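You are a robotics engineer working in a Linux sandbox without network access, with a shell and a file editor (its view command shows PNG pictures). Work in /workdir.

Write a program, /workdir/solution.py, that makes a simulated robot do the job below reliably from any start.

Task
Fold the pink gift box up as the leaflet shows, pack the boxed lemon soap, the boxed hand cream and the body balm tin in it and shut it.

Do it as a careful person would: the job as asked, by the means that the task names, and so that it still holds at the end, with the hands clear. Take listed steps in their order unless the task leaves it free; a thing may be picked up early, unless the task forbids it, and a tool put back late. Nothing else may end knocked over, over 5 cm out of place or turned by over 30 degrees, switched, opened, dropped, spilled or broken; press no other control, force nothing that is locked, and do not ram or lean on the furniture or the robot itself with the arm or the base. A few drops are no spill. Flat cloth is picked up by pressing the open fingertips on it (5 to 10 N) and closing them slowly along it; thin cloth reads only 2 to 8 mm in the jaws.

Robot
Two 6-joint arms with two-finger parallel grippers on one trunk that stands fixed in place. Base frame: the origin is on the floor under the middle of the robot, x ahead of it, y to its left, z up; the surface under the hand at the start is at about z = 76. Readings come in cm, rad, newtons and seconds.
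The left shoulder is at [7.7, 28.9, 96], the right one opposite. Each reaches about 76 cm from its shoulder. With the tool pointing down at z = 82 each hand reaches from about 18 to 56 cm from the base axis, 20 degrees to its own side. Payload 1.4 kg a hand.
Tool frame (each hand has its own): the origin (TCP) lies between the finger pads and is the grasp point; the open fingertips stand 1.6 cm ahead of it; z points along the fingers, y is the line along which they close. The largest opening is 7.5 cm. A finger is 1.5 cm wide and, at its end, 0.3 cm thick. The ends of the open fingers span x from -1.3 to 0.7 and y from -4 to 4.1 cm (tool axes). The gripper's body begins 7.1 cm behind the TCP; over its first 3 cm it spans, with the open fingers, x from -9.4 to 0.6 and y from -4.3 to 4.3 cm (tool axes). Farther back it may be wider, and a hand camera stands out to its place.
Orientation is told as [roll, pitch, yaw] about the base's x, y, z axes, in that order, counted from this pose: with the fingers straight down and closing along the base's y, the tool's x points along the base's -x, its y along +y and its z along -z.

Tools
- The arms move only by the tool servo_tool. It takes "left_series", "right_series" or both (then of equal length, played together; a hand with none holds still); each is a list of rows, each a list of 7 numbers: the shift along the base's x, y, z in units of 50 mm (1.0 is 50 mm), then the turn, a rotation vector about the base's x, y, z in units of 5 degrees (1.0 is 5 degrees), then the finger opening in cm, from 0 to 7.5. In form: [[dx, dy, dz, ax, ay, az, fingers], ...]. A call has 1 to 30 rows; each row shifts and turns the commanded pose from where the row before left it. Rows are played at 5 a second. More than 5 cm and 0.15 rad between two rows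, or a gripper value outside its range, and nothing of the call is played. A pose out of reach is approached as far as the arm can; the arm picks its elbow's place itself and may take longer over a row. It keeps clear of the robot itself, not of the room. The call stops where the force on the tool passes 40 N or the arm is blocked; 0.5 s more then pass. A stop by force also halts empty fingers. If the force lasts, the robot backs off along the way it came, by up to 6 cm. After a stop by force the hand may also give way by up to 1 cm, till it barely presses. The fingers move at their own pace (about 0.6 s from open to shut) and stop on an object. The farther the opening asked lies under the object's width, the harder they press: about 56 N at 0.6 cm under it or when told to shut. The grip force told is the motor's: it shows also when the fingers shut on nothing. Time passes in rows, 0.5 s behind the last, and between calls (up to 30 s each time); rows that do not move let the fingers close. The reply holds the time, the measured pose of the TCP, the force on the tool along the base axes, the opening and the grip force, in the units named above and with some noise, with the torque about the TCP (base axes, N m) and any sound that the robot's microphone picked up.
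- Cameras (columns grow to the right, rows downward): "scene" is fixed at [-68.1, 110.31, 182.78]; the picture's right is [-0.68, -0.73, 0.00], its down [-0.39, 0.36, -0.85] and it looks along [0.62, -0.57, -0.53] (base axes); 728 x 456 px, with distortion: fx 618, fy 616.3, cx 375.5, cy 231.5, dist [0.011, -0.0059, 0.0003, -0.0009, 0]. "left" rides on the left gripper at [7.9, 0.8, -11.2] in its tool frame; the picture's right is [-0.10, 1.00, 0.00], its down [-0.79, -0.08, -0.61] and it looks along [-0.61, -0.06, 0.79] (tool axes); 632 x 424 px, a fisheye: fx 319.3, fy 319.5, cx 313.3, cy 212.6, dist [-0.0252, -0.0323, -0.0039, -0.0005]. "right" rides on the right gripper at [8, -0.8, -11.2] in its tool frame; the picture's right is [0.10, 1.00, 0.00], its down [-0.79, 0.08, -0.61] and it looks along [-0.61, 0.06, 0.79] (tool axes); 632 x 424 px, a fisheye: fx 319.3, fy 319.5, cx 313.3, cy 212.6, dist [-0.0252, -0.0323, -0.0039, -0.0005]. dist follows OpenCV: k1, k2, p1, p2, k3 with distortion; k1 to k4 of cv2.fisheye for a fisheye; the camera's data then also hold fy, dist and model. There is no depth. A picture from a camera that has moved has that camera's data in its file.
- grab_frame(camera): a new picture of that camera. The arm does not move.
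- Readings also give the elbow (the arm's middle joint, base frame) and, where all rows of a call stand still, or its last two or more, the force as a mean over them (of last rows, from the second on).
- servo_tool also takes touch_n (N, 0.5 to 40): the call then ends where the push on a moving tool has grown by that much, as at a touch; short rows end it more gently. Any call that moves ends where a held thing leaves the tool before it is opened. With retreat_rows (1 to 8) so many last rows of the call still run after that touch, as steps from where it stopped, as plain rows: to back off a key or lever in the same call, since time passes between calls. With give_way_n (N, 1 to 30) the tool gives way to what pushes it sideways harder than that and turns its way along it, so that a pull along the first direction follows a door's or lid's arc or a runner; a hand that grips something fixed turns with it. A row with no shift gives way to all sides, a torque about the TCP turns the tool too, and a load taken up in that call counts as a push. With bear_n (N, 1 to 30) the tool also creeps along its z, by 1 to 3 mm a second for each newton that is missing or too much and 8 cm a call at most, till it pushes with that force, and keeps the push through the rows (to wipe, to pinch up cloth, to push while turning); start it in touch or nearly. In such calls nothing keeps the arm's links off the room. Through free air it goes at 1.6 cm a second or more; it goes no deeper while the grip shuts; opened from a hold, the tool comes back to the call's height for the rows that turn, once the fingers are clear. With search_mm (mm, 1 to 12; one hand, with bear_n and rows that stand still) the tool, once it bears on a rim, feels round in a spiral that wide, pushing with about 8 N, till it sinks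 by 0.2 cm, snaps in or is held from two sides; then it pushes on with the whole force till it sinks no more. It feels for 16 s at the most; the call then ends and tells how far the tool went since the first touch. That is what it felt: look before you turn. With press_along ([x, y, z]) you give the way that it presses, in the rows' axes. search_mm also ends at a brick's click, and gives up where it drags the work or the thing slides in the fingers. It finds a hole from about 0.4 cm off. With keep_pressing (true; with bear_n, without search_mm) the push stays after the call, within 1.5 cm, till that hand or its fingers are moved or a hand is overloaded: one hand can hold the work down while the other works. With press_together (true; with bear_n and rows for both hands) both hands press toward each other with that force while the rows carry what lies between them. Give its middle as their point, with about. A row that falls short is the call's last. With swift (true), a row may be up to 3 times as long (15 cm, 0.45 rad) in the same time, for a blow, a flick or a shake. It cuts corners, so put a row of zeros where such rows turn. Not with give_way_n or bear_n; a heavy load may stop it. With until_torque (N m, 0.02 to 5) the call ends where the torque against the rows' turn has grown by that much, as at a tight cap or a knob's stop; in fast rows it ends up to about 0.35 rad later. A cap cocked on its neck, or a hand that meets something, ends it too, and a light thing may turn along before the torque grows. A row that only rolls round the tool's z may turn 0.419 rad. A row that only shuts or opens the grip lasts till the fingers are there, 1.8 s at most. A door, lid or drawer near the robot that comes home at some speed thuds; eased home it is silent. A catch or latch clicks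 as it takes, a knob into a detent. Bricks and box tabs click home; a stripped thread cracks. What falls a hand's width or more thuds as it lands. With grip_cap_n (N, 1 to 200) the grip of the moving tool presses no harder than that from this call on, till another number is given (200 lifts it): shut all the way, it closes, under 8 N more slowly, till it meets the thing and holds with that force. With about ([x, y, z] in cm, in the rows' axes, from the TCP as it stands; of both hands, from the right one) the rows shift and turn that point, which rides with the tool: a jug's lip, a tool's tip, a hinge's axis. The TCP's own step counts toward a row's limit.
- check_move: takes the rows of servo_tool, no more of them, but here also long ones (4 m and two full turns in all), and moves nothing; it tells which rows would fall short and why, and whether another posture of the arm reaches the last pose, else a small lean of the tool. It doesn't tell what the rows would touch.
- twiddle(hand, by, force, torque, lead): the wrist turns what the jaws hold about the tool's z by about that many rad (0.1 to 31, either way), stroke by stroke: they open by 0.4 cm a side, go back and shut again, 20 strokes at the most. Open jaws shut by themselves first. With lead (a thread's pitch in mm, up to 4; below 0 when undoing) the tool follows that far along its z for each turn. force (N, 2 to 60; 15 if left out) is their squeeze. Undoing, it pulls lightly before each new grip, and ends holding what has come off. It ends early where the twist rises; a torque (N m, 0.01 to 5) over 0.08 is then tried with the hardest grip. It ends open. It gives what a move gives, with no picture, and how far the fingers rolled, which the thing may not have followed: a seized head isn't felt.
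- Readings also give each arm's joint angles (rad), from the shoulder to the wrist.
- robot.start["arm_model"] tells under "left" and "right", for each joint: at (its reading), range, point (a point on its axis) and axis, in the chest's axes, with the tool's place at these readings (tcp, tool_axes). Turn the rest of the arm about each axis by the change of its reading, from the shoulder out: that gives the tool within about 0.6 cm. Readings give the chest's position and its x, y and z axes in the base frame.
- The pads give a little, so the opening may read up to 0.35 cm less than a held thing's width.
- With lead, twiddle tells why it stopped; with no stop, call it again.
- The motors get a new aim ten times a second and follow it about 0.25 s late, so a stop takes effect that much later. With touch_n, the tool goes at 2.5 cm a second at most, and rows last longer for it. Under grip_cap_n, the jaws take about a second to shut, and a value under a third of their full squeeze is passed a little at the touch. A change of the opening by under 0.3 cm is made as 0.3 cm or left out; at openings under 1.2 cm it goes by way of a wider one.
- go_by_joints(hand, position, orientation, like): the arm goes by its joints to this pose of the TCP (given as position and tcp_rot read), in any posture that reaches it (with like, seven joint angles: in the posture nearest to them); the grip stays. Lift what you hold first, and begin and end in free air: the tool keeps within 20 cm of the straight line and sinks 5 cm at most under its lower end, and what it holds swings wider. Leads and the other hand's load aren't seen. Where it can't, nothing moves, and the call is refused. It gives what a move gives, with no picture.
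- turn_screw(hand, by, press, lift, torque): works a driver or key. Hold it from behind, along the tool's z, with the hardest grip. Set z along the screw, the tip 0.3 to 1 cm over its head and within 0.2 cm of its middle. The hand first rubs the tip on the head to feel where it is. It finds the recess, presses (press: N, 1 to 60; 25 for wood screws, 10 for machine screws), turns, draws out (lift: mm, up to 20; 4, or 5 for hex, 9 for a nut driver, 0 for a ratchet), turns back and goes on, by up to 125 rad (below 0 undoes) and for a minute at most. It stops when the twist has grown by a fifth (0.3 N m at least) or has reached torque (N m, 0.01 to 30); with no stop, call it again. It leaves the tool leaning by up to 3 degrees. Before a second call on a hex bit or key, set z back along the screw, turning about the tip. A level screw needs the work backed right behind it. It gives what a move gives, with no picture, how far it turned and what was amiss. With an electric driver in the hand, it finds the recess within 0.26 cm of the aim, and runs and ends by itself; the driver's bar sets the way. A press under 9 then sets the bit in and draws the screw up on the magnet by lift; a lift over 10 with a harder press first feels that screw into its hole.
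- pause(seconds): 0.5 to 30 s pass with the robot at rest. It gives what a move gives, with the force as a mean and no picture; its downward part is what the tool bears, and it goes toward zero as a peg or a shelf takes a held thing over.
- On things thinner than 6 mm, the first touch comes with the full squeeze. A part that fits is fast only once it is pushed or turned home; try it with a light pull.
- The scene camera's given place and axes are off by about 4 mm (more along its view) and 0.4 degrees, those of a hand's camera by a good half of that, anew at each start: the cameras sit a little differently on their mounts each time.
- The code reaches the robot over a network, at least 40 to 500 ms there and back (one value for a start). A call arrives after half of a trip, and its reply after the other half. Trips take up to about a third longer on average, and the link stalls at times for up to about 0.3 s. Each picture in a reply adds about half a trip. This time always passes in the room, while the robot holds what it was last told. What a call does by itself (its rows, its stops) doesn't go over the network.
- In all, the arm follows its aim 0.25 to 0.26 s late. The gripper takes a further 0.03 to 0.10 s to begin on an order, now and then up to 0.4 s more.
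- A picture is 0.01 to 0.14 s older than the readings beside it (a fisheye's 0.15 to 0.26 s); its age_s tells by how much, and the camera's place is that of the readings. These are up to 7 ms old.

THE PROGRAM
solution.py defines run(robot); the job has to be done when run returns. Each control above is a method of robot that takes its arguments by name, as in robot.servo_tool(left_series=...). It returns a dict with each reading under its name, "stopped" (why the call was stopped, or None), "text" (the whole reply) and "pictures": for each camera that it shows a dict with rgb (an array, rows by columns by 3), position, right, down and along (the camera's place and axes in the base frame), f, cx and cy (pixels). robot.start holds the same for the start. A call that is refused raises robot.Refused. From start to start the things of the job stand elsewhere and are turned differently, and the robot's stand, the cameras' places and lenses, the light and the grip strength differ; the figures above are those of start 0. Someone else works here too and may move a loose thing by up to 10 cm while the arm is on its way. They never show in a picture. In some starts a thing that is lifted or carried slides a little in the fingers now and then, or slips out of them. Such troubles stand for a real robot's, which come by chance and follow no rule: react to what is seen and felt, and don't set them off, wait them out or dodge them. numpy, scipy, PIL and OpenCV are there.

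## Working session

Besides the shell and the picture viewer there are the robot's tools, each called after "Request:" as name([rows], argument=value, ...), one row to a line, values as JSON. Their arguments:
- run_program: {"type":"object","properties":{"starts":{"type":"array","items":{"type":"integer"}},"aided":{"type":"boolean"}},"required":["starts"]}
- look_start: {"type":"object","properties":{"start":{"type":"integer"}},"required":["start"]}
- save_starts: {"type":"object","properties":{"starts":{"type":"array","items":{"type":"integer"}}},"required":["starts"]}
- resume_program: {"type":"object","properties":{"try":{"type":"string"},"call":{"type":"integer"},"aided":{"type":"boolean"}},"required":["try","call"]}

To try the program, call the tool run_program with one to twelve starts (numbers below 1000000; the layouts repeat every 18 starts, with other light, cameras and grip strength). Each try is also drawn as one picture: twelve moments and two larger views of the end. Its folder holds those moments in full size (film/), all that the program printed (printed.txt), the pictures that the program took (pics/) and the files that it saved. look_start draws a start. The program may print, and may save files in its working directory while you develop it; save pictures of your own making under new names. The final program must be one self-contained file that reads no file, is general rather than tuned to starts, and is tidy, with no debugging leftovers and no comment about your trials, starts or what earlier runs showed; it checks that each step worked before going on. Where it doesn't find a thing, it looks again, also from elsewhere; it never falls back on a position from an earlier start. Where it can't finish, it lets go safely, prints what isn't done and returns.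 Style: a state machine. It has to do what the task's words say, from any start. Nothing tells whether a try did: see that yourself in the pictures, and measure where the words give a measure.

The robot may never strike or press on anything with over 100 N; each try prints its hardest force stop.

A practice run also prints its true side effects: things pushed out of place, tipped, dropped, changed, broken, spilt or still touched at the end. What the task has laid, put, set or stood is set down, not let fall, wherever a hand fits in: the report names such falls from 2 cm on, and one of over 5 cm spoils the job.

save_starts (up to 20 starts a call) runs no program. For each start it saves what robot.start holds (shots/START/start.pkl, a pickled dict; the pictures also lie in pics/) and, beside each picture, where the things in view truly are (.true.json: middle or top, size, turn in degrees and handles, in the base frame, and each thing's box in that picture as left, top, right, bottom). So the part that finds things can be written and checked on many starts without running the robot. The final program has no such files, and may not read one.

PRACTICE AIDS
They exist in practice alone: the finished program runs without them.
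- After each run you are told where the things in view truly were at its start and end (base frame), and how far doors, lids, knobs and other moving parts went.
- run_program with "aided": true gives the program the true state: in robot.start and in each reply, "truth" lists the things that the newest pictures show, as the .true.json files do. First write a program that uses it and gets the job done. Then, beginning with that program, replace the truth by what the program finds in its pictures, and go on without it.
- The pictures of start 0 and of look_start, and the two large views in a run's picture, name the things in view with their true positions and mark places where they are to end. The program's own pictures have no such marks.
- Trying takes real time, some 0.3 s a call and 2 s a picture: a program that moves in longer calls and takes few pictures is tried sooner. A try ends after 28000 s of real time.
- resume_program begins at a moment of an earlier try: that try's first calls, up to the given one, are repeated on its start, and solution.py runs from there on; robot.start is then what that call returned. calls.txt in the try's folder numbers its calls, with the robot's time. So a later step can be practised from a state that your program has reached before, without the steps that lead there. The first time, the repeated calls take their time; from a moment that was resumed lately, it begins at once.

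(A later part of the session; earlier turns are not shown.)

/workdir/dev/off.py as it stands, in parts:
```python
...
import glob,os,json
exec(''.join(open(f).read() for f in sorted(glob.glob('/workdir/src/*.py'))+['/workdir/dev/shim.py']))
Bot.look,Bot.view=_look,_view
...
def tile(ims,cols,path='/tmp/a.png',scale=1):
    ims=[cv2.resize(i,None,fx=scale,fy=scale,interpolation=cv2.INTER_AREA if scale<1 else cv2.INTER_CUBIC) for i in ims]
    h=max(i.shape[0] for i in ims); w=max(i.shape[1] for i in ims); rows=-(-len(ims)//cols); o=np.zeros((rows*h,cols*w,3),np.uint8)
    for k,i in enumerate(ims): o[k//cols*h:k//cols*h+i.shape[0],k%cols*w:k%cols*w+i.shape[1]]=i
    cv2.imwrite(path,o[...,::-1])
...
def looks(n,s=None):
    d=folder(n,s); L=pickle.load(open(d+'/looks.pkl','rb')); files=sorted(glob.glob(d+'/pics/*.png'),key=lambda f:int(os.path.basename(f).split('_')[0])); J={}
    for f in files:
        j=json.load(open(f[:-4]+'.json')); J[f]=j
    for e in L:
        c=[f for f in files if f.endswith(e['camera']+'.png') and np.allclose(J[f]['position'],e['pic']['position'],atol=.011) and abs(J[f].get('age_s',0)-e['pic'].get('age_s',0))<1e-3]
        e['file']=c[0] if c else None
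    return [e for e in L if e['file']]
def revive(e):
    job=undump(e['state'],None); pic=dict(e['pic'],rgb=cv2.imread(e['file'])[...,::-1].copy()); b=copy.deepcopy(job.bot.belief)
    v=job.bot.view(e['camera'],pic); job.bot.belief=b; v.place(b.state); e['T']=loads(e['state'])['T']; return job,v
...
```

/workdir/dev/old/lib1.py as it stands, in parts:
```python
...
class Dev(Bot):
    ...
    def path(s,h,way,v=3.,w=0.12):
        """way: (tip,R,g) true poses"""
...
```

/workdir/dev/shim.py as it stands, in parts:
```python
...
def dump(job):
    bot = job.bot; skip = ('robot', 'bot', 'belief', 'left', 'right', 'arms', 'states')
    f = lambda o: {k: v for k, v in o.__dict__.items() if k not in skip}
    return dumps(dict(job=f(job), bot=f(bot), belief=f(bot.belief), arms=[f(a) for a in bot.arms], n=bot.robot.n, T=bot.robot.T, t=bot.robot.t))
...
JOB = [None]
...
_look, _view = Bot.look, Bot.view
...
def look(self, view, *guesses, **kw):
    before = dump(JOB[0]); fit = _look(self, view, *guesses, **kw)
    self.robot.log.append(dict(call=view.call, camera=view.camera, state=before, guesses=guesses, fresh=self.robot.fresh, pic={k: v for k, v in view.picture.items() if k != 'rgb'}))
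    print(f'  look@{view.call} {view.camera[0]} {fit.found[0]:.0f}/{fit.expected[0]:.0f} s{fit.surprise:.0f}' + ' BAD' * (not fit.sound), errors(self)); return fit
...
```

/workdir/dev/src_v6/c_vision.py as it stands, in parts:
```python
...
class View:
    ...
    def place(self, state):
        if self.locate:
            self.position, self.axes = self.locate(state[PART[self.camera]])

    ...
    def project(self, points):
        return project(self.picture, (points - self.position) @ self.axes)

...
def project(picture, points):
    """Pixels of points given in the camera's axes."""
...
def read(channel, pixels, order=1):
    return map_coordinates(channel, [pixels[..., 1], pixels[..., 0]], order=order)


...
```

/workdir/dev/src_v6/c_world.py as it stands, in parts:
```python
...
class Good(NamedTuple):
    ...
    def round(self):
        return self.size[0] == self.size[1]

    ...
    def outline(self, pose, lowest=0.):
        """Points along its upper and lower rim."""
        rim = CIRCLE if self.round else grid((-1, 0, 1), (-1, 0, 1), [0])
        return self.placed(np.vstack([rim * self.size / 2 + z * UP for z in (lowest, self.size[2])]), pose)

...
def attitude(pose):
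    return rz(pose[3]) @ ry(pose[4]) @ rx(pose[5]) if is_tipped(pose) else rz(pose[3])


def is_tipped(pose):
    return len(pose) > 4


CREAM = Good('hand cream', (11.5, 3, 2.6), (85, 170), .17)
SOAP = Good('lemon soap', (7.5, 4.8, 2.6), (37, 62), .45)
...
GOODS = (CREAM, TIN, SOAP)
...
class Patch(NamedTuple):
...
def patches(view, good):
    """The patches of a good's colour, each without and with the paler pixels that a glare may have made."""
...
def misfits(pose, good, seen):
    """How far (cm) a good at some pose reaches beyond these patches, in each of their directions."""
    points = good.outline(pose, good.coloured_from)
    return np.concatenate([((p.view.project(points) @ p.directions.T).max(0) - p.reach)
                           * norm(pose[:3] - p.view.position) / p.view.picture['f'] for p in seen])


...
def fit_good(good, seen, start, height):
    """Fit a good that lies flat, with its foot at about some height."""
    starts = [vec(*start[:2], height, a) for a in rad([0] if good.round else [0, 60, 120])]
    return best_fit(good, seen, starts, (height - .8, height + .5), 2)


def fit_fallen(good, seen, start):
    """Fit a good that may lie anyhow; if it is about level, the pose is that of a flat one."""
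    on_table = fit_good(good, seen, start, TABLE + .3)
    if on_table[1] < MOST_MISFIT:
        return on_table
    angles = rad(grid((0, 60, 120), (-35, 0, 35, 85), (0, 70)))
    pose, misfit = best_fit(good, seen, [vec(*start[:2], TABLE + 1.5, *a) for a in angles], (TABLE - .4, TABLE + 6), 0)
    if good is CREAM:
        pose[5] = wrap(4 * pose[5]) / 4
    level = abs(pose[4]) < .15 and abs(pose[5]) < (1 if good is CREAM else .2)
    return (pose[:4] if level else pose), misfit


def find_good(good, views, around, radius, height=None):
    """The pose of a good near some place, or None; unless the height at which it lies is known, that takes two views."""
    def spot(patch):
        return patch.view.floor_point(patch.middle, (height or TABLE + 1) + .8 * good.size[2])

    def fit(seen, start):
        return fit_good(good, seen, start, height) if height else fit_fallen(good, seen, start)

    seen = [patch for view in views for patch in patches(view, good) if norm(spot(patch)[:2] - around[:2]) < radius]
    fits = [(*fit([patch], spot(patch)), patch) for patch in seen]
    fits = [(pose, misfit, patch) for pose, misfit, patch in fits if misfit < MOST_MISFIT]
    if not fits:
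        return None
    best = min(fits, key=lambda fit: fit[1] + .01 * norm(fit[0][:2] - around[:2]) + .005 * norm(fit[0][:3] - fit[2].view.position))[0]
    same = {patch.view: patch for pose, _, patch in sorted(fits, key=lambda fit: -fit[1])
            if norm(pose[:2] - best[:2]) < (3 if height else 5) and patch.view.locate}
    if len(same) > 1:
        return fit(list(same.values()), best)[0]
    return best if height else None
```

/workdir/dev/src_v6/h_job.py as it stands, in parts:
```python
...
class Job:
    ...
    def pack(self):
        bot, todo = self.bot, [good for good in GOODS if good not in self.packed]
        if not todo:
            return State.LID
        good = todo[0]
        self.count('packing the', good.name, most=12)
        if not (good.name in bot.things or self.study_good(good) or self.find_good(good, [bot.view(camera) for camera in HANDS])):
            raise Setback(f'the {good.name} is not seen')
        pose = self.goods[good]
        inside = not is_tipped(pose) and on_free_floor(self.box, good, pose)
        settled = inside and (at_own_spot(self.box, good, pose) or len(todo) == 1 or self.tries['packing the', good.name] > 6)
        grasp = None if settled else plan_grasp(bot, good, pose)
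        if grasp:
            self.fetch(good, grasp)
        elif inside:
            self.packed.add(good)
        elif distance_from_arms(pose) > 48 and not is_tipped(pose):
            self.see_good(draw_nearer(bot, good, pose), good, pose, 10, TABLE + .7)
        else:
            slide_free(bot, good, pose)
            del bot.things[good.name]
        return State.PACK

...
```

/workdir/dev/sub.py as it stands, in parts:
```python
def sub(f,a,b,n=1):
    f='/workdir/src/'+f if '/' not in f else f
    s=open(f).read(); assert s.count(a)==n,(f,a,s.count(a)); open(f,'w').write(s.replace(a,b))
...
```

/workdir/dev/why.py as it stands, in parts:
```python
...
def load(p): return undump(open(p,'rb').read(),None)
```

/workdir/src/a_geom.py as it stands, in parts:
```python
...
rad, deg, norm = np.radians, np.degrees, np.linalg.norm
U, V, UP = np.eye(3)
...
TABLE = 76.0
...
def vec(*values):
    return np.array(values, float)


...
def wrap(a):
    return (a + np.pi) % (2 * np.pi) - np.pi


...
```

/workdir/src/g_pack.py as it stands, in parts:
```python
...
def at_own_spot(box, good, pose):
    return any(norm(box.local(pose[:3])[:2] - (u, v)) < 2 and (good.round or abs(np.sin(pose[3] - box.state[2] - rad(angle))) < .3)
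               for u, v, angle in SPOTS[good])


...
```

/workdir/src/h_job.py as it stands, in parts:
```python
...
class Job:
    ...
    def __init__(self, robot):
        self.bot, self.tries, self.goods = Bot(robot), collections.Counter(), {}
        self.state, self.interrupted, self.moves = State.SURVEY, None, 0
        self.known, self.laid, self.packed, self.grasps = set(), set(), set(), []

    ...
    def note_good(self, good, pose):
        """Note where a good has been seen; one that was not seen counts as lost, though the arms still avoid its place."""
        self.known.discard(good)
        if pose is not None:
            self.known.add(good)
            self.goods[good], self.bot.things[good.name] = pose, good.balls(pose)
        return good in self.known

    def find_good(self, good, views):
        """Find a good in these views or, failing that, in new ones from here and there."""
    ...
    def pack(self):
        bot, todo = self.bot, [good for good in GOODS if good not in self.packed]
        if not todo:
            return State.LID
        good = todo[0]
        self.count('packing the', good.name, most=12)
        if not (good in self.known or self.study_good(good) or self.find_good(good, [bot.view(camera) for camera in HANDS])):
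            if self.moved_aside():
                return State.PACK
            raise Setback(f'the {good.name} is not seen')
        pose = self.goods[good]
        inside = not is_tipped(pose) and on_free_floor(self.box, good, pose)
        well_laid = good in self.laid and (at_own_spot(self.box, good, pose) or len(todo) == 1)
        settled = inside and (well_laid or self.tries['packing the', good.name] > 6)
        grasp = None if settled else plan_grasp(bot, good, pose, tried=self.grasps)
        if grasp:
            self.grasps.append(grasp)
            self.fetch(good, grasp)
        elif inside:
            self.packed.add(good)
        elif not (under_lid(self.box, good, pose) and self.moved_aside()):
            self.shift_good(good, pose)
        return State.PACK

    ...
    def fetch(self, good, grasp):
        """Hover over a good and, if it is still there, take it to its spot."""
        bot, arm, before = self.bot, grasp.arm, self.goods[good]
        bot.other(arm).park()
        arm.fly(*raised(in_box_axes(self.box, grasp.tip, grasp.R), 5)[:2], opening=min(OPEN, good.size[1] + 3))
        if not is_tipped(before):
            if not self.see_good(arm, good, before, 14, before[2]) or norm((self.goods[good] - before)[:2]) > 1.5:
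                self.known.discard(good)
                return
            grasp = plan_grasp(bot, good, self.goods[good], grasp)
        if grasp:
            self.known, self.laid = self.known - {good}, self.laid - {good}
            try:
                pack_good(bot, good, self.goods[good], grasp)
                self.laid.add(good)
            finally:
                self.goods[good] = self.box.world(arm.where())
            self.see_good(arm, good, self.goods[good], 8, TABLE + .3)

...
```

```bash
cd /workdir/dev; export OMP_NUM_THREADS=1; cat > /tmp/t1.py <<'E'
import sys; sys.path.insert(0,'/workdir/dev')
exec(open('/workdir/dev/off.py').read())
L=looks(112,232)
print([(i,e['camera'],e.get('call'),os.path.basename(e['file'])) for i,e in enumerate(L)])
print(L[0].keys())
E
python3 /tmp/t1.py
```

```text
[(0, 'right', 455, '511_right.png'), (1, 'left', 476, '533_left.png'), (2, 'right', 480, '537_right.png'), (3, 'right', 482, '539_right.png'), (4, 'right', 484, '541_right.png'), (5, 'right', 486, '543_right.png'), (6, 'right', 488, '545_right.png'), (7, 'right', 496, '553_right.png'), (8, 'right', 504, '562_right.png'), (9, 'right', 506, '564_right.png'), (10, 'left', 529, '588_left.png'), (11, 'right', 533, '592_right.png'), (12, 'right', 535, '594_right.png'), (13, 'right', 537, '596_right.png'), (14, 'right', 539, '598_right.png'), (15, 'right', 549, '608_right.png'), (16, 'right', 551, '611_right.png'), (17, 'right', 553, '613_right.png'), (18, 'right', 563, '623_right.png'), (19, 'right', 565, '625_right.png'), (20, 'right', 567, '627_right.png'), (21, 'left', 571, '631_left.png'), (22, 'left', 578, '639_left.png'), (23, 'left', 585, '646_left.png'), (24, 'right', 590, '651_right.png'), (25, 'right', 600, '661_right.png'), (26, 'right', 608, '669_right.png'),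 (27, 'right', 611, '672_right.png'), (28, 'left', 631, '693_left.png'), (29, 'right', 635, '697_right.png'), (30, 'right', 637, '699_right.png'), (31, 'right', 639, '701_right.png'), (32, 'right', 641, '703_right.png'), (33, 'left', 655, '718_left.png'), (34, 'right', 659, '722_right.png'), (35, 'right', 661, '724_right.png'), (36, 'right', 663, '726_right.png'), (37, 'right', 665, '728_right.png'), (38, 'right', 679, '743_right.png'), (39, 'left', 683, '747_left.png'), (40, 'right', 687, '751_right.png'), (41, 'right', 689, '753_right.png'), (42, 'right', 691, '755_right.png'), (43, 'right', 705, '769_right.png'), (44, 'left', 709, '773_left.png'), (45, 'right', 713, '778_right.png'), (46, 'right', 715, '780_right.png'), (47, 'right', 717, '782_right.png'), (48, 'right', 719, '784_right.png'), (49, 'right', 727, '792_right.png'), (50, 'right', 735, '800_right.png')]
dict_keys(['call', 'camera', 'state', 'guesses', 'fresh', 'pic', 'file'])
```

```bash
cd /workdir/dev; export OMP_NUM_THREADS=1; cat > /tmp/t1.py <<'E'
import sys; sys.path.insert(0,'/workdir/dev')
exec(open('/workdir/dev/off.py').read())
L=looks(112,232)
ims=[]
for i in (30,31,32,45,46,47):
    job,v=revive(L[i]); im=v.rgb.copy(); im[v.clear==0]//=2
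    T=L[i]['T']; 
    P=patches(v,SOAP)
    tp=vec(29.9,-4.4,76.2,rad(-94)) if i<40 else vec(31.6,-8.3,76.2,rad(-94))
    for p in v.project(SOAP.outline(tp)): cv2.circle(im,tuple(int(x) for x in p),2,(0,0,255),-1)
    for p in P:
        pose,m=fit_good(SOAP,[p],tp,TABLE+.3); print(i,len(p.reach),pose.round(2),round(m,2), np.round(misfits(tp,SOAP,[p])[::3],1))
    ims.append(im)
tile(ims,3)
E
python3 /tmp/t1.py
```

```text
30 36 [30.07 -4.57 75.97  1.51] 0.28 [ 0.3  0.2  0.2  0.2 -0.1 -0.2  0.2  0.6  0.6  0.4 -0.1  0.2]
30 36 [30.07 -4.57 75.97  1.51] 0.28 [ 0.3  0.2  0.2  0.2 -0.1 -0.2  0.2  0.6  0.6  0.4 -0.1  0.2]
31 36 [30.52 -4.58 75.78  1.46] 0.36 [ 0.2  0.4  0.4  0.3  0.1 -0.  -0.2 -0.1  0.6  1.   0.9  0.5]
31 36 [ 69.33 -56.75  76.8    2.37] 1.54 [ 25.5  15.    1.8 -12.  -19.8 -21.6 -17.6  -7.    6.   17.4  26.9  30.2]
31 36 [ 86.05 -55.72  76.01  -3.52] 0.64 [ 22.1  11.   -1.6 -13.8 -19.6 -19.8 -14.9  -3.9   8.7  18.9  26.7  28.2]
31 36 [30.52 -4.58 75.78  1.46] 0.36 [ 0.2  0.4  0.4  0.3  0.1 -0.  -0.2 -0.1  0.6  1.   0.9  0.5]
31 36 [ 69.33 -56.75  76.8    2.37] 1.54 [ 25.5  15.    1.8 -12.  -19.8 -21.6 -17.6  -7.    6.   17.4  26.9  30.2]
31 36 [ 86.05 -55.72  76.01  -3.52] 0.64 [ 22.1  11.   -1.6 -13.8 -19.6 -19.8 -14.9  -3.9   8.7  18.9  26.7  28.2]
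32 36 [30.82 -5.26 75.5   1.42] 0.89 [ 1.5  2.4  3.2  1.8  1.2  0.3 -0.  -0.2 -0.3  0.1  0.5  0.8]
32 36 [30.54 -4.55 75.5   1.5 ] 0.21 [ 0.8  0.5  0.6  0.4  0.3  0.1 -0.  -0.2 -0.3  0.1  0.5  0.8]
45 36 [31.66 -8.44 75.97  1.5 ] 0.27 [ 0.4  0.3  0.3  0.2 -0.1 -0.2  0.1  0.4  0.5  0.3 -0.1  0.2]
45 36 [31.66 -8.44 75.97  1.5 ] 0.27 [ 0.4  0.3  0.3  0.2 -0.1 -0.2  0.1  0.4  0.5  0.3 -0.1  0.2]
46 36 [32.   -8.47 75.88  1.46] 0.36 [ 0.1  0.4  0.4  0.3  0.2  0.  -0.2 -0.1  0.5  0.9  0.8  0.4]
46 36 [ 74.28 -62.56  75.91  -7.15] 0.78 [ 24.1  13.9   1.3 -11.8 -19.  -20.4 -16.7  -6.5   5.9  16.7  26.   28.9]
46 36 [ 86.57 -56.07  75.91   2.79] 0.6 [ 20.6   9.9  -2.2 -13.8 -18.7 -18.6 -13.5  -2.8   9.2  18.7  25.9  26.9]
46 36 [32.   -8.47 75.88  1.46] 0.36 [ 0.1  0.4  0.4  0.3  0.2  0.  -0.2 -0.1  0.5  0.9  0.8  0.4]
46 36 [ 74.28 -62.56  75.91  -7.15] 0.78 [ 24.1  13.9   1.3 -11.8 -19.  -20.4 -16.7  -6.5   5.9  16.7  26.   28.9]
46 36 [ 86.57 -56.07  75.91   2.79] 0.6 [ 20.6   9.9  -2.2 -13.8 -18.7 -18.6 -13.5  -2.8   9.2  18.7  25.9  26.9]
47 27 [32.07 -8.88 75.5   1.42] 0.36 [ 1.   1.2  1.6  0.5  0.4  0.1  0.  -0.1 -0.3]
47 27 [31.54 -8.54 76.23  1.46] 0.2 [ 0.6  0.1  0.1  0.4  0.3  0.1  0.  -0.1 -0.3]
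```

View /tmp/a.png

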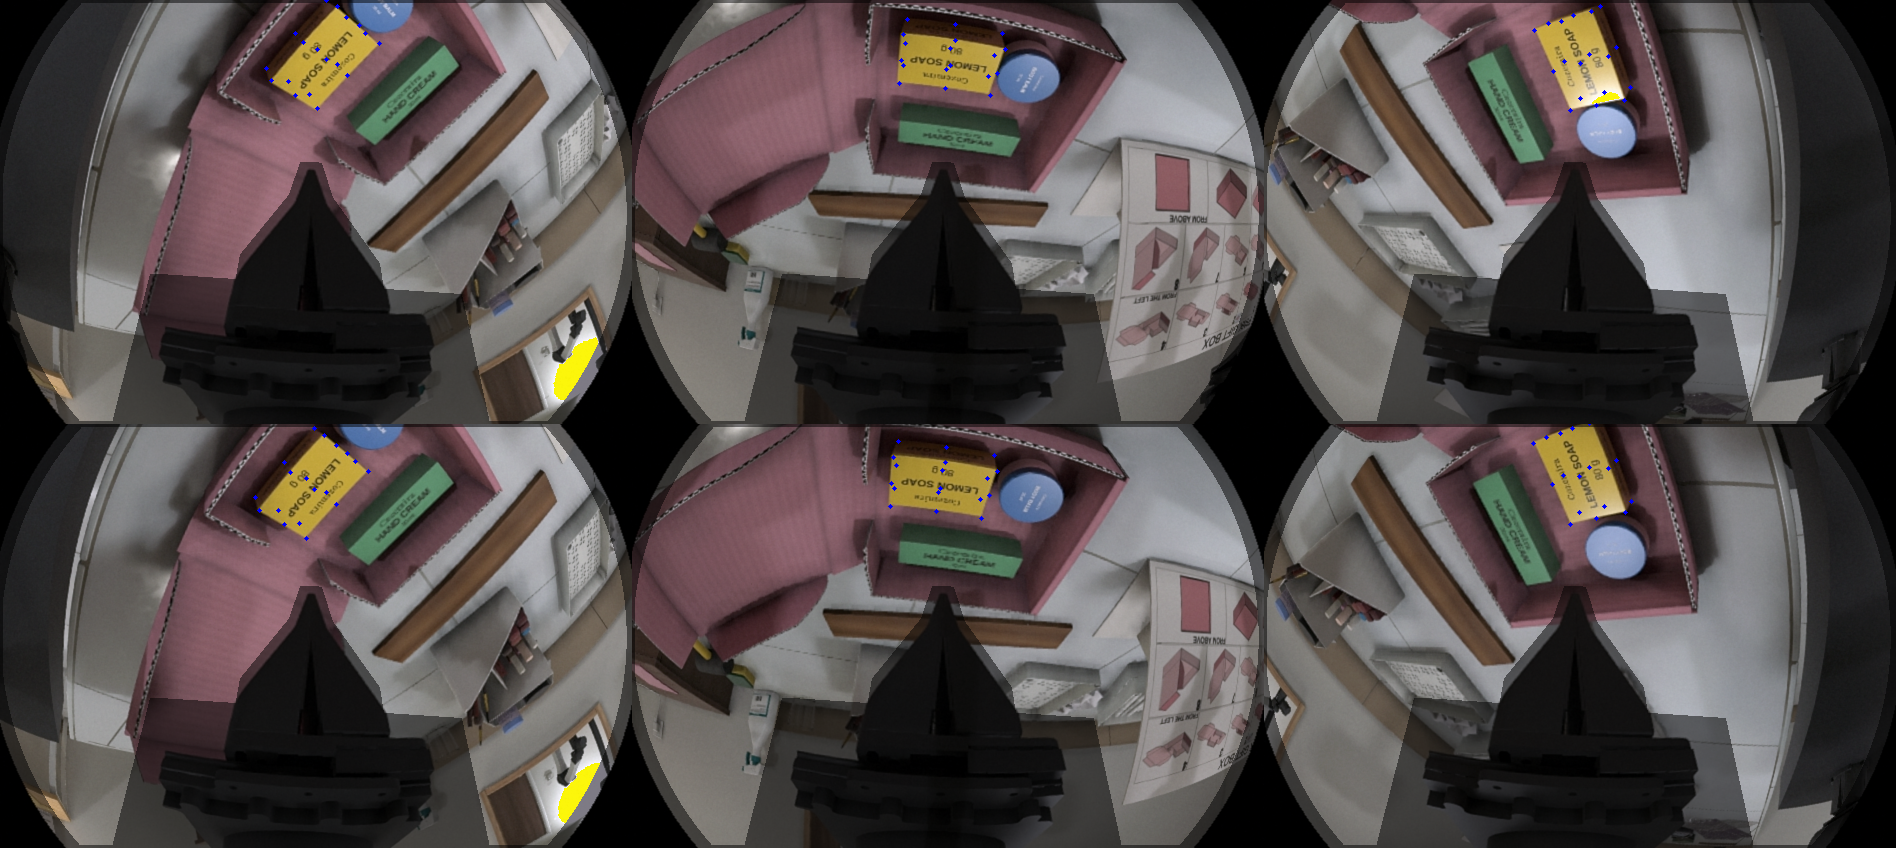

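```bash
cd /workdir; cat dev/shim.py | head -150; grep -E "good [a-z ]+ \[ *[-0-9.]+ +[-0-9.]+ +[-0-9.]+ +[-0-9.]+ +[-0-9.]+ +[-0-9.]+ *\]" runs/*/log.txt | cut -c1-170
```

```text
# ================================================================ DEV SHIM
import pickle, base64, sys, time
np.set_printoptions(precision=2, suppress=True, linewidth=200)
NM = lambda n: {'lid flap': 'flap'}.get(n, n).replace('right', 'near').replace('left', 'far').replace('lid wing', 'wing')
AB = lambda n: ''.join({'near': 'N', 'far': 'F'}.get(w, w[0]) for w in n.split())
class Tap:
    def __init__(s, r, n=0, T=None):
        s._r = r; s.n = n; s.start = r.start; s.T = T or {}; s.Refused = r.Refused; s.log = []; s.t = 0; s.note(r.start); s.fresh = set()
    def note(s, r):
        s.t = r.get('time', s.t); s.fresh = set()
        for t in r.get('truth') or []:
            k = NM(t['name'][14:]) if t['name'].startswith('pink') else t['name']; s.T[k] = t; s.fresh.add(k)
        f = [norm(r.get(h + '_contact_force', [0])) for h in HANDS]
        if max(f) > 32: print('  FORCE', s.n, np.round(f))
        if r.get('stopped'): print('  TEXT', s.n, r['stopped'][:75], [r[h + '_grip_width'] for h in HANDS], np.round(f))
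        for l in r.get('text', '').split('\n'):
            if l.startswith('stopped'): continue
            if any(k in l for k in ('heard', 'out of reach', 'leant', 'stopped in', 'left the', 'slip')) and s.n: print('  TEXT', s.n, l[:150])
    def __getattr__(s, k):
        def call(**kw):
            s.n += 1
            try: r = getattr(s._r, k)(**kw)
            except s.Refused as e: print('  TEXT', s.n, 'REFUSED', k, str(e)[:200]); raise
            if k != 'check_move': s.note(r)
            return r
        return call
def true_pose(tap):
    t = tap.T.get('')
    if t is None: return None
    p = np.r_[t['centre'][:2], wrap(rad(t['yaw'] - 180))]
    p[:2] -= (rz(p[2]) @ tilted(t['tilt'], ZERO))[:2]
    return p
def angles(tap):
    return ' '.join(f"{AB(n)}{tap.T[n]['now']:.0f}" + '?' * (n not in tap.fresh) for n in BLANK.names[1:] if n in tap.T and abs(tap.T[n]['now']) >= 1)
def errors(bot):
    tap = bot.robot; p = true_pose(tap)
    if p is None: return str((bot.belief.state[:3] * [1, 1, 57.3]).round(1)) + ' ' + ' '.join(f'{AB(n)}{bot.box[n]:.0f}' for n in BLANK.names[1:] if abs(bot.box[n]) > 2)
    return 'e' + str(((bot.belief.state[:3] - p) * [1, 1, 57.3]).round(1)) + '?' * ('' not in tap.fresh) + ' ' + ' '.join(f"{AB(n)}{bot.box[n]:.0f}/{tap.T[n]['now']:.0f}" for n in BLANK.names[1:] if n in tap.fresh and abs(bot.box[n] - tap.T[n]['now']) > 3)
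def tell(arm, tag, pad=ZERO):
    bot = arm.bot; at, R = arm.pose(pad); p = true_pose(bot.robot)
    print(' ', tag, arm.name[0], at.round(1), 'F', (bot.box.axes.T @ arm.force).round().astype(int), 'g%.1f' % arm.width, angles(bot.robot), '' if p is None else (p * [1, 1, 57.3]).round(1))
def plain(o):
    if isinstance(o, Belief): return ('B', o.__dict__)
    return o
class Pick(pickle.Pickler):
    def persistent_id(s, o): return ('A', o.arm.name, o.tip, o.R, tuple(o.spot)) if isinstance(o, Grasp) else ('S', o.name) if isinstance(o, State) else ('G', GOODS.index(o)) if isinstance(o, Good) else ('P', tuple(o)) if isinstance(o, Goal) else None
class Unpick(pickle.Unpickler):
    def persistent_load(s, p): return Grasp(*p[1:4], Goal(*p[4])) if p[0] == 'A' else State[p[1]] if p[0] == 'S' else Goal(*p[1]) if p[0] == 'P' else GOODS[p[1]]
import io
def dumps(o): b = io.BytesIO(); Pick(b).dump(o); return b.getvalue()
def loads(b): return Unpick(io.BytesIO(b)).load()
def dump(job):
    bot = job.bot; skip = ('robot', 'bot', 'belief', 'left', 'right', 'arms', 'states')
    f = lambda o: {k: v for k, v in o.__dict__.items() if k not in skip}
    return dumps(dict(job=f(job), bot=f(bot), belief=f(bot.belief), arms=[f(a) for a in bot.arms], n=bot.robot.n, T=bot.robot.T, t=bot.robot.t))
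def undump(data, robot):
    d = loads(data); job = Job.__new__(Job); bot = job.bot = Bot.__new__(Bot); bot.belief = Belief()
    bot.left, bot.right = bot.arms = Arm.__new__(Arm), Arm.__new__(Arm); bot.robot = robot and Tap(robot, d['n'], d['T'])
    for o, v in zip((job, bot, bot.belief, *bot.arms), (d['job'], d['bot'], d['belief'], *d['arms'])): o.__dict__.update(v)
    for a in bot.arms: a.bot = bot
    job.__dict__.setdefault('moves', 0); job.__dict__.setdefault('laid', set(job.packed)); job.grasps = [g._replace(arm=bot.arm(g.arm)) for g in job.__dict__.get('grasps', [])]; job.__dict__.setdefault('known', {g for g in GOODS if g.name in bot.things}); [a.__dict__.setdefault('grasp', TRAY_GRASP) for a in bot.arms]
    return job
JOB = [None]
def mark(name):
    tap = JOB[0].bot.robot; open(f'm{tap.n}.pkl', 'wb').write(dump(JOB[0])); p = true_pose(tap)
    print(f'## {name} @{tap.n} t{tap.t:.0f}', angles(tap), '' if p is None else (p * [1, 1, 57.3]).round(1), [a.width for a in JOB[0].bot.arms] * (name == 'RECOVER'))
_look, _view = Bot.look, Bot.view
def view(self, camera, picture=None):
    v = _view(self, camera, picture); v.call = 0 if picture else self.robot.n; return v
def look(self, view, *guesses, **kw):
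    before = dump(JOB[0]); fit = _look(self, view, *guesses, **kw)
    self.robot.log.append(dict(call=view.call, camera=view.camera, state=before, guesses=guesses, fresh=self.robot.fresh, pic={k: v for k, v in view.picture.items() if k != 'rgb'}))
    print(f'  look@{view.call} {view.camera[0]} {fit.found[0]:.0f}/{fit.expected[0]:.0f} s{fit.surprise:.0f}' + ' BAD' * (not fit.sound), errors(self)); return fit
Bot.look, Bot.view = look, view
_shows = Fit.shows
def shows(self, name):
    i = BLANK.names.index(name); T = JOB[0].bot.robot.T; r = _shows(self, name)
    print(f"  ? {AB(name)} {self.found[i]:.0f}/{self.expected[i]:.0f} sd{self.belief.spread(name):.1f} {self.belief.box[name]:.0f}/{T[name]['now'] if name in T else np.nan:.0f}" + ' UNSEEN' * (not r)); return r
Fit.shows = shows
BLOB = None
MOCK = False
STOP = None
class Halt(BaseException): pass
def traced(f):
    @functools.wraps(f)
    def g(first, *a, **k):
        bot = getattr(first, 'bot', first)
        if isinstance(bot, Rehearsal): return f(first, *a, **k)
        print(f'> {f.__name__}', *[x.name if hasattr(x, 'name') else np.round(x * [1, 1, 57.3] if f.__name__ in ('carry_box', 'hold_tray') else x, 1) if isinstance(x, np.ndarray) else x for x in a if not isinstance(x, Grasp)], f'@{bot.robot.n} t{bot.robot.t:.0f}')
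        r = f(first, *a, **k); p = true_pose(bot.robot); print('  =', angles(bot.robot), '' if p is None else (p * [1, 1, 57.3]).round(1)); return r
    return g
for _n in 'drag_blank carry_box loosen_far_side loosen_near_side lift_side crease_side turn_ear loosen_front prefold_front roll_front click_front level_wall_top hold_tray raise_lid fold_wing fold_flap shut_lid lid_stays_shut pack_good draw_nearer slide_free'.split():
    if _n in globals(): globals()[_n] = traced(globals()[_n])
def staged(name):
    f = getattr(Job, name)
    def g(self):
        if self.state.name == STOP: mark(STOP); raise Halt
        if getattr(self, 'marked', None) != self.state: self.marked = self.state; mark(self.state.name)
        else: open(f'm{self.bot.robot.n}.pkl', 'wb').write(dump(self))
        return f(self)
    setattr(Job, name, g)
for _n in 'survey raise_sides turn_ears fold_front raise_back turn_wings turn_flap pack shut recover'.split(): staged(_n)
_note = Job.note_good
def note_good(self, good, pose):
    t = [v for k, v in self.bot.robot.T.items() if good.name in k]
    print('  good', good.name, None if pose is None else np.r_[pose[:3], deg(pose[3:])].round(1), *([t[0]['centre'], t[0]['yaw'], t[0]['tilt']] if t else [])); return _note(self, good, pose)
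Job.note_good = note_good
_leaf = find_leaflet
def find_leaflet(views):
    r = _leaf(views); print('  leaflet', None if r is None else (r[-11, :2].round(1), r[0, :2].round(1))); return r
def run(robot):
    if BLOB:
        key = lambda d: abs(loads(d).get('t', 0) - robot.start.get('time', 0))
        job = undump(min(map(base64.b64decode, BLOB), key=key), robot)
    else: job = Job(Tap(robot))
    JOB[0] = job; t0 = time.time(); so = sys.stdout
    if not MOCK: sys.stdout = open('log.txt', 'w', buffering=1)
    try: (globals().get('main') or Job.run)(job)
    except Halt: pass
    except Exception:
        if MOCK: raise
        import traceback; traceback.print_exc(file=sys.stdout); print(traceback.format_exc()[-300:], file=so)
    finally:
        pickle.dump(job.bot.robot.log, open('looks.pkl', 'wb')); open('end.pkl', 'wb').write(dump(job)); print('END', job.state.name, 'calls', job.bot.robot.n, 'sim %.0f real %.0f' % (job.bot.robot.t, time.time() - t0), angles(job.bot.robot)); sys.stdout = so
_take = Bot.take
TAKES = []
def take(self, reply):
    before = [(a.order.copy(), a.give.copy()) for a in self.arms]
    r = _take(self, reply)
    TAKES.append(dict(n=self.robot.n, t=reply.get('time'), short=r, stopped=reply['stopped'], pause='mean force' in reply['text'], before=before,
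                      arms=[dict(name=a.name, order=a.order.copy(), give=a.give.copy(), joints=a.joints.copy(), force=a.force, moment=np.array(reply.get(a.name + '_moment', ZERO)), width=a.width, q7=reply.get(a.name + '_joint angles')) for a in self.arms]))
    return r
Bot.take = take
_run = run
def run(robot):
    try: _run(robot)
    finally: pickle.dump(TAKES, open('takes.pkl', 'wb'))
_renew = Arm.renew_order
def renew_order(self):
    a = tool_step(self.name, self.joints, self.order)[0]; q = self.joints.copy(); _renew(self); b = tool_step(self.name, self.joints, self.order)[0]
    if not a.any() or norm(a) > 1.1 or norm(b) > .8 or np.abs(q - self.joints).max() > .1: print('  TEXT', self.bot.robot.n, 'resync', self.name, a.round(1), b.round(1))
Arm.renew_order = renew_order
runs/088_start70/log.txt:  good hand cream [45.6 -2.1 79.2 -1.8 39.3 91.3] [45.6, -1.9, 80.5] -2.0 37
runs/088_start70/log.txt:  good hand cream [45.7 -2.3 79.  -2.7 37.4  1.5] [45.4, -2.2, 80.4] -3.0 36
runs/088_start70/log.txt:  good hand cream [45.5 -2.8 79.2 -3.7 37.4  1.3] [45.2, -2.6, 80.4] -4.0 36
runs/088_start70/log.txt:  good hand cream [45.5 -2.8 78.8 -3.3 35.4 -0.3] [45.3, -2.7, 80.3] -3.0 34
runs/088_start70/log.txt:  good hand cream [45.1 -3.2 78.7 -3.5 35.4 -0.1] [45.2, -3.0, 80.3] -3.0 34
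runs/088_start70/log.txt:  good hand cream [45.2 -3.8 78.7 -1.9 35.3  0.8] [45.2, -3.5, 80.2] -2.0 33
runs/088_start70/log.txt:  good hand cream [45.3 -4.1 78.7 -2.8 34.1  0.2] [45.2, -3.8, 80.2] -3.0 33
runs/088_start70/log.txt:  good hand cream [45.3 -4.3 78.9 -2.3 34.1  0.7] [45.3, -4.0, 80.1] -2.0 32
runs/088_start70/log.txt:  good hand cream [45.6 -4.4 78.7 -3.1 32.7  1.1] [45.4, -4.2, 80.1] -3.0 31
runs/088_start70/log.txt:  good hand cream [45.6 -4.5 78.3 -2.9 30.9  0.2] [45.6, -4.3, 80.0] -3.0 30
runs/088_start70/log.txt:  good hand cream [45.8 -4.8 78.6 -2.6 30.2  1.2] [45.8, -4.6, 79.9] -3.0 29
runs/089_start70/log.txt:  good hand cream [45.4 -1.2 79.1 -1.3 41.6  2.2] [45.1, -1.2, 80.7] -4.0 40
runs/089_start70/log.txt:> pack_good hand cream [45.4 -1.2 79.1 -0.   0.7  0. ] @491 t946
runs/091_start69/log.txt:  good lemon soap [ 34.6  -4.6  77.8  -3.3 -28.3   3.3] [34.6, -4.9, 79.2] 178.0 28
runs/091_start69/log.txt:> pack_good lemon soap [34.6 -4.6 77.8 -0.1 -0.5  0.1] @538 t1080
runs/092_start67/log.txt:  good lemon soap [ 47.1  -3.5  78.2 167.8 -85.4   8.2] [46.9, -3.2, 79.7] -2.0 90
runs/092_start67/log.txt:  good lemon soap [47.3 -4.  76.5  2.3 19.3 -0.4] [47.0, -3.8, 77.3] 3.0 179
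runs/092_start67/log.txt:> pack_good lemon soap [47.3 -4.  76.5  0.   0.3 -0. ] @508 t1131
runs/092_start67/log.txt:  good lemon soap [47.  -3.9 76.7 -2.4 22.6  0.8] [46.7, -3.6, 77.3] -3.0 180
runs/092_start67/log.txt:> pack_good lemon soap [47.  -3.9 76.7 -0.   0.4  0. ] @531 t1186
runs/093_start68/log.txt:  good hand cream [ 34.2   1.8  78.9  59.4 -27.9  21.3] [34.1, 1.9, 80.5] 60.0 31
runs/093_start68/log.txt:> pack_good hand cream [34.2  1.8 78.9  1.  -0.5  0.4] @465 t1082
runs/107_start107/log.txt:  good lemon soap [55.3 -1.8 78.7 31.9 68.4 27.5] [58.0, -1.9, 78.3] -77.0 0
runs/112_start232/log.txt:  good lemon soap [ 30.5  -4.5  75.6  68.3  31.4 -30.6] [29.9, -4.4, 77.6] -94.0 0
runs/112_start232/log.txt:> pack_good lemon soap [30.5 -4.5 75.6  1.2  0.5 -0.5] @644 t1262
runs/112_start232/log.txt:  good lemon soap [ 31.5  -7.   75.6  67.5  33.2 -30.8] [30.9, -6.9, 77.6] -94.0 0
runs/112_start232/log.txt:> pack_good lemon soap [31.5 -7.  75.6  1.2  0.6 -0.5] @668 t1314
runs/112_start232/log.txt:  good lemon soap [ 31.7  -7.2  75.6  68.7  32.2 -30.1] [31.1, -7.2, 77.6] -94.0 0
runs/112_start232/log.txt:> pack_good lemon soap [31.7 -7.2 75.6  1.2  0.6 -0.5] @694 t1369
```

```bash
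cd /workdir/dev; export OMP_NUM_THREADS=1; cat > /tmp/t2.py <<'E'
import sys,re; sys.path.insert(0,'/workdir/dev')
exec(open('/workdir/dev/off.py').read())
cases=[]
for f in sorted(glob.glob('/workdir/runs/*/log.txt')):
    n,s=map(int,re.findall(r'(\d+)_start(\d+)',f)[0])
    if n<88: continue
    lines=open(f).read().split('\n'); state=None; pend=[]; L=None
    for l in lines:
        if l.startswith('## '): state=l.split()[1]; pend=[]
        elif l.startswith('>') : pend=[]
        elif l.startswith('  look@'): pend.append(int(re.findall(r'look@(\d+)',l)[0]))
        elif l.startswith('  good'):
            if state=='PACK' and len(pend)>=3 or (n in(88,89,91,92,93) and len(pend)>=3 and state!='SURVEY'):
                L=L or looks(n,s); es=[e for e in L if e['call'] in pend[-3:]]
                g=[g for g in GOODS if g.name in l][0]
                m=re.findall(r'\[([-\d., ]+)\] ([-\d.]+) (\d+)$',l)
                if len(es)==3 and m: cases.append((n,s,GOODS.index(g),es,[float(x) for x in m[0][0].split(',')],float(m[0][1]),int(m[0][2]),l))
            pend=[]
pickle.dump(cases,open('/workdir/dev/study.pkl','wb'))
for c in cases: print(c[0],c[1],c[-1][:120])
E
python3 /tmp/t2.py
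```

```text
88 70   good hand cream [45.6 -2.1 79.2 -1.8 39.3 91.3] [45.6, -1.9, 80.5] -2.0 37
88 70   good hand cream [45.7 -2.3 79.  -2.7 37.4  1.5] [45.4, -2.2, 80.4] -3.0 36
88 70   good hand cream [45.5 -2.8 79.2 -3.7 37.4  1.3] [45.2, -2.6, 80.4] -4.0 36
88 70   good hand cream [45.5 -2.8 78.8 -3.3 35.4 -0.3] [45.3, -2.7, 80.3] -3.0 34
88 70   good hand cream [45.1 -3.2 78.7 -3.5 35.4 -0.1] [45.2, -3.0, 80.3] -3.0 34
88 70   good hand cream [45.2 -3.8 78.7 -1.9 35.3  0.8] [45.2, -3.5, 80.2] -2.0 33
88 70   good hand cream [45.3 -4.1 78.7 -2.8 34.1  0.2] [45.2, -3.8, 80.2] -3.0 33
88 70   good hand cream [45.3 -4.3 78.9 -2.3 34.1  0.7] [45.3, -4.0, 80.1] -2.0 32
88 70   good hand cream [45.6 -4.4 78.7 -3.1 32.7  1.1] [45.4, -4.2, 80.1] -3.0 31
88 70   good hand cream [45.6 -4.5 78.3 -2.9 30.9  0.2] [45.6, -4.3, 80.0] -3.0 30
88 70   good hand cream [45.8 -4.8 78.6 -2.6 30.2  1.2] [45.8, -4.6, 79.9] -3.0 29
89 70   good hand cream [45.4 -1.2 79.1 -1.3 41.6  2.2] [45.1, -1.2, 80.7] -4.0 40
90 71   good hand cream [ 64.9 -14.9  76.5  98.6] [64.5, -14.9, 78.3] -80.0 0
90 71   good body balm tin [ 35.8   6.5  81.4 127. ] [35.7, 6.6, 82.6] 9.0 6
91 69   good lemon soap [ 34.6  -4.6  77.8  -3.3 -28.3   3.3] [34.6, -4.9, 79.2] 178.0 28
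92 67   good lemon soap [ 47.1  -3.5  78.2 167.8 -85.4   8.2] [46.9, -3.2, 79.7] -2.0 90
92 67   good lemon soap [47.3 -4.  76.5  2.3 19.3 -0.4] [47.0, -3.8, 77.3] 3.0 179
92 67   good lemon soap [47.  -3.9 76.7 -2.4 22.6  0.8] [46.7, -3.6, 77.3] -3.0 180
93 68   good hand cream [60.3 -4.  77.  88. ] [60.2, -3.3, 78.3] -91.0 0
93 68   good hand cream [ 34.2   1.8  78.9  59.4 -27.9  21.3] [34.1, 1.9, 80.5] 60.0 31
94 65   good body balm tin [37.2 -3.5 78.8  9.3] [37.2, -3.1, 80.1] 93.0 0
107 100   good body balm tin [32.7 -2.  76.2 -2.8] [32.7, -2.0, 77.5] -19.0 0
107 107   good lemon soap [55.3 -1.8 78.7 31.9 68.4 27.5] [58.0, -1.9, 78.3] -77.0 0
107 107   good lemon soap [ 57.7  -2.1  76.5 102.8] [58.0, -1.9, 78.3] -77.0 0
107 107   good lemon soap [58.  -2.3 76.8 99.4] [58.0, -1.9, 78.3] -77.0 0
107 90   good hand cream None [39.7, -23.3, 77.3] 89.0 0
107 90   good hand cream None [39.7, -23.3, 77.3] 89.0 0
110 90   good lemon soap None [61.3, -18.0, 77.3] 89.0 0
111 226   good lemon soap [49.4  2.7 75.8 62.2] [49.1, 2.4, 77.3] -119.0 0
112 232   good hand cream [38.  -2.  76.1 86.7] [37.8, -1.9, 77.6] 87.0 0
112 232   good body balm tin [33.4 -8.1 76.2  2.3] [33.2, -7.9, 77.5] -83.0 0
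112 232   good body balm tin [33.2 -8.1 76.2 11.1] [33.2, -7.8, 77.5] -83.0 0
112 232   good body balm tin [33.  -7.6 76.2  1.4] [32.8, -7.3, 77.5] -83.0 0
112 232   good lemon soap [ 30.5  -4.5  75.6  68.3  31.4 -30.6] [29.9, -4.4, 77.6] -94.0 0
112 232   good lemon soap [ 31.5  -7.   75.6  67.5  33.2 -30.8] [30.9, -6.9, 77.6] -94.0 0
112 232   good lemon soap [ 31.7  -7.2  75.6  68.7  32.2 -30.1] [31.1, -7.2, 77.6] -94.0 0
112 232   good lemon soap [32.  -8.5 75.5 84.2] [31.6, -8.3, 77.6] -94.0 0
```

```bash
cd /workdir/dev; export OMP_NUM_THREADS=1; cat > studytest.py <<'E'
"""replay the three-view studies of lost goods: python3 studytest.py [variant.py]"""
import sys,re; sys.path.insert(0,'/workdir/dev')
exec(open('/workdir/dev/off.py').read())
for f in sys.argv[1:]: exec(open(f).read())
cases=pickle.load(open('/workdir/dev/study.pkl','rb'))
for k,(n,s,g,es,c,yaw,tilt,l) in enumerate(cases):
    if n==88 and k not in(0,5,10) or 'None' in l: continue
    good=GOODS[g]; vs=[revive(e) for e in es]; job=vs[-1][0]; job.bot.belief=copy.deepcopy(job.bot.belief)
    JOB[0]=job; _look(job.bot,vs[-1][1]); views=[v for _,v in vs]
    for v in views: v.place(job.bot.belief.state)
    t=time.time(); pose=find_good(good,views,vec(*c[:2],78),13); t=time.time()-t
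    if pose is None: print(n,s,good.name,None); continue
    mid=pose[:3]+good.size[2]/2*UP; tl=deg(np.arccos(abs(attitude(pose)[2,2])))
    print(n,s,good.name[:9],'err',(mid-c).round(1),'tilt %.0f/%d'%(tl,tilt),'yaw %.0f'%((deg(pose[3])-yaw+90)%180-90),'low %.1f'%good.outline(pose)[:,2].min(),'%.1fs'%t, globals().get('NOTE',''))
E
cat > /tmp/v0.py <<'E'
_ff=fit_fallen
def fit_fallen(good,seen,start):
    global NOTE
    r=_ff(good,seen,start); NOTE='n%d flat %.2f final %.2f'%(len(seen),fit_good(good,seen,start,TABLE+.3)[1],r[1]); return r
E
python3 studytest.py /tmp/v0.py
```

```text
88 70 hand crea err [-0.  -0.2  0. ] tilt 39/37 yaw 0 low 75.9 2.4s n3 flat 1.72 final 0.20
88 70 hand crea err [-0.  -0.3 -0.2] tilt 35/33 yaw 0 low 75.6 2.3s n3 flat 1.25 final 0.11
88 70 hand crea err [-0.  -0.2 -0. ] tilt 30/29 yaw 0 low 75.8 2.4s n3 flat 0.98 final 0.14
89 70 hand crea err [ 0.3  0.  -0.3] tilt 42/40 yaw 3 low 75.6 2.4s n3 flat 1.95 final 0.27
90 71 hand crea err [ 0.6 -0.1 -0.7] tilt 0/0 yaw -0 low 76.3 0.3s n3 flat 0.10 final 0.10
90 71 body balm err [ 0.1 -0.1  0. ] tilt 0/6 yaw -52 low 81.4 2.6s n3 flat 0.97 final 0.06
91 69 lemon soa err [ 0.   0.3 -0.1] tilt 28/28 yaw -1 low 76.1 0.8s n3 flat 0.43 final 0.09
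92 67 lemon soa err [ 0.2 -0.3 -0.2] tilt 85/90 yaw -10 low 75.7 1.8s n3 flat 0.58 final 0.18
92 67 lemon soa err [ 0.3 -0.2 -0.2] tilt 0/179 yaw 0 low 75.8 0.3s n3 flat 0.27 final 0.27
92 67 lemon soa err [ 0.6 -0.2 -0.3] tilt 0/180 yaw -0 low 75.7 0.6s n3 flat 0.34 final 0.34
93 68 hand crea err [ 0.3 -0.7 -0.2] tilt 0/0 yaw -1 low 76.8 0.3s n3 flat 0.13 final 0.13
93 68 hand crea err [ 0.1 -0.1 -0.3] tilt 35/31 yaw -1 low 76.0 2.4s n3 flat 0.80 final 0.11
94 65 body balm err [ 0.  -0.4 -0.1] tilt 0/0 yaw 76 low 78.8 0.7s n3 flat 0.44 final 0.11
107 100 body balm err [-0.  -0.  -0.1] tilt 0/0 yaw 16 low 76.2 0.1s n3 flat 0.11 final 0.11
107 107 lemon soa err [-2.7  0.1  1.7] tilt 71/0 yaw -71 low 75.7 0.7s n3 flat 0.93 final 0.59
107 107 lemon soa err [-0.3 -0.2 -0.5] tilt 0/0 yaw -0 low 76.5 0.3s n3 flat 0.26 final 0.26
107 107 lemon soa err [-0.  -0.4 -0.2] tilt 0/0 yaw -4 low 76.8 0.3s n3 flat 0.28 final 0.28
111 226 lemon soa err [ 0.3  0.3 -0.2] tilt 0/0 yaw 1 low 75.8 0.4s n3 flat 0.19 final 0.19
112 232 hand crea err [ 0.2 -0.1 -0.2] tilt 0/0 yaw -0 low 76.1 0.3s n3 flat 0.10 final 0.10
112 232 body balm err [ 0.2 -0.2 -0.1] tilt 0/0 yaw 85 low 76.2 0.1s n3 flat 0.07 final 0.07
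112 232 body balm err [ 0.  -0.3 -0.1] tilt 0/0 yaw -86 low 76.2 0.2s n3 flat 0.07 final 0.07
112 232 body balm err [ 0.2 -0.3 -0.1] tilt 0/0 yaw 84 low 76.2 0.1s n3 flat 0.07 final 0.07
112 232 lemon soa err [ 0.6 -0.1 -0.7] tilt 43/0 yaw -18 low 72.9 1.1s n3 flat 0.69 final 0.51
112 232 lemon soa err [ 0.6 -0.1 -0.7] tilt 44/0 yaw -18 low 72.9 1.1s n3 flat 0.58 final 0.40
112 232 lemon soa err [ 0.6 -0.  -0.7] tilt 43/0 yaw -17 low 72.9 1.2s n3 flat 0.55 final 0.38
112 232 lemon soa err [ 0.4 -0.2 -0.8] tilt 0/0 yaw -2 low 75.5 0.6s n3 flat 0.36 final 0.36
```

```bash
cd /workdir/dev; export OMP_NUM_THREADS=1; cp -r ../src src_v6b; cat > /tmp/ed.py <<'E'
from sub import *
sub('c_world.py','''    """Fit a good that may lie anyhow; if it is about level, the pose is that of a flat one."""''','''    """Fit a good that may lie anyhow. It counts as flat on the table unless another pose fits far better."""''')
sub('c_world.py','''    if good is CREAM:
        pose[5] = wrap(4 * pose[5]) / 4
''','''    if misfit > on_table[1] / 2:
        return on_table
    if good is CREAM:
        pose[5] = wrap(4 * pose[5]) / 4
''')
sub('c_world.py','''key=lambda fit: -fit[1])
''','''key=lambda fit: (not is_tipped(fit[0]), -fit[1]))
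''')
sub('h_job.py','''self.known, self.laid, self.packed, self.grasps = set(), set(), set(), []''','''self.known, self.packed, self.grasps = set(), set(), []''')
sub('h_job.py','''        well_laid = good in self.laid and (at_own_spot(self.box, good, pose) or len(todo) == 1)
        settled = inside and (well_laid or self.tries['packing the', good.name] > 6)
''','''        settled = inside and (at_own_spot(self.box, good, pose) or len(todo) == 1 or self.tries['packing the', good.name] > 6)
''')
sub('h_job.py','''            self.known, self.laid = self.known - {good}, self.laid - {good}
''','''            self.known.discard(good)
''')
sub('h_job.py','''                self.laid.add(good)
''','')
sub('/workdir/dev/shim.py'," job.__dict__.setdefault('laid', set(job.packed));",'')
E
PYTHONPATH=. python3 /tmp/ed.py; python3 studytest.py /tmp/v0.py
```

```text
88 70 hand crea err [-0.  -0.2  0. ] tilt 39/37 yaw 0 low 75.9 2.4s n3 flat 1.72 final 0.20
88 70 hand crea err [-0.  -0.3 -0.2] tilt 35/33 yaw 0 low 75.6 2.3s n3 flat 1.25 final 0.11
88 70 hand crea err [-0.  -0.2 -0. ] tilt 30/29 yaw 0 low 75.8 2.3s n3 flat 0.98 final 0.14
89 70 hand crea err [ 0.3  0.  -0.3] tilt 42/40 yaw 3 low 75.6 2.4s n3 flat 1.95 final 0.27
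90 71 hand crea err [ 0.6 -0.1 -0.7] tilt 0/0 yaw -0 low 76.3 0.3s n3 flat 0.10 final 0.10
90 71 body balm err [ 0.1 -0.1  0. ] tilt 0/6 yaw -52 low 81.4 2.8s n3 flat 0.97 final 0.06
91 69 lemon soa err [ 0.   0.3 -0.1] tilt 28/28 yaw -1 low 76.1 0.9s n3 flat 0.43 final 0.09
92 67 lemon soa err [ 0.2 -0.3 -0.2] tilt 85/90 yaw -10 low 75.7 2.0s n3 flat 0.58 final 0.18
92 67 lemon soa err [ 0.3 -0.2 -0.2] tilt 0/179 yaw 0 low 75.8 0.4s n3 flat 0.27 final 0.27
92 67 lemon soa err [ 0.5 -0.2 -0.3] tilt 0/180 yaw -1 low 75.7 0.7s n3 flat 0.30 final 0.30
93 68 hand crea err [ 0.3 -0.7 -0.2] tilt 0/0 yaw -1 low 76.8 0.3s n3 flat 0.13 final 0.13
93 68 hand crea err [ 0.1 -0.1 -0.3] tilt 35/31 yaw -1 low 76.0 2.6s n3 flat 0.80 final 0.11
94 65 body balm err [ 0.  -0.4 -0.1] tilt 0/0 yaw 76 low 78.8 0.7s n3 flat 0.44 final 0.11
107 100 body balm err [-0.  -0.  -0.1] tilt 0/0 yaw 16 low 76.2 0.1s n3 flat 0.11 final 0.11
107 107 lemon soa err [-0.7 -0.4 -0.2] tilt 0/0 yaw -3 low 76.8 0.7s n3 flat 0.93 final 0.93
107 107 lemon soa err [-0.3 -0.2 -0.5] tilt 0/0 yaw -0 low 76.5 0.3s n3 flat 0.26 final 0.26
107 107 lemon soa err [-0.  -0.4 -0.2] tilt 0/0 yaw -4 low 76.8 0.3s n3 flat 0.28 final 0.28
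111 226 lemon soa err [ 0.3  0.3 -0.2] tilt 0/0 yaw 1 low 75.8 0.4s n3 flat 0.19 final 0.19
112 232 hand crea err [ 0.2 -0.1 -0.2] tilt 0/0 yaw -0 low 76.1 0.3s n3 flat 0.10 final 0.10
112 232 body balm err [ 0.2 -0.2 -0.1] tilt 0/0 yaw 85 low 76.2 0.2s n3 flat 0.07 final 0.07
112 232 body balm err [ 0.  -0.3 -0.1] tilt 0/0 yaw -86 low 76.2 0.2s n3 flat 0.07 final 0.07
112 232 body balm err [ 0.2 -0.3 -0.1] tilt 0/0 yaw 84 low 76.2 0.2s n3 flat 0.07 final 0.07
112 232 lemon soa err [ 0.5 -0.2 -0.8] tilt 0/0 yaw -0 low 75.5 0.7s n3 flat 0.30 final 0.30
112 232 lemon soa err [ 0.4 -0.1 -0.7] tilt 0/0 yaw 0 low 75.6 0.7s n3 flat 0.29 final 0.29
112 232 lemon soa err [ 0.3 -0.  -0.6] tilt 0/0 yaw 1 low 75.7 0.6s n3 flat 0.29 final 0.29
112 232 lemon soa err [ 0.3 -0.1 -0.6] tilt 0/0 yaw -1 low 75.7 0.6s n3 flat 0.30 final 0.30
```

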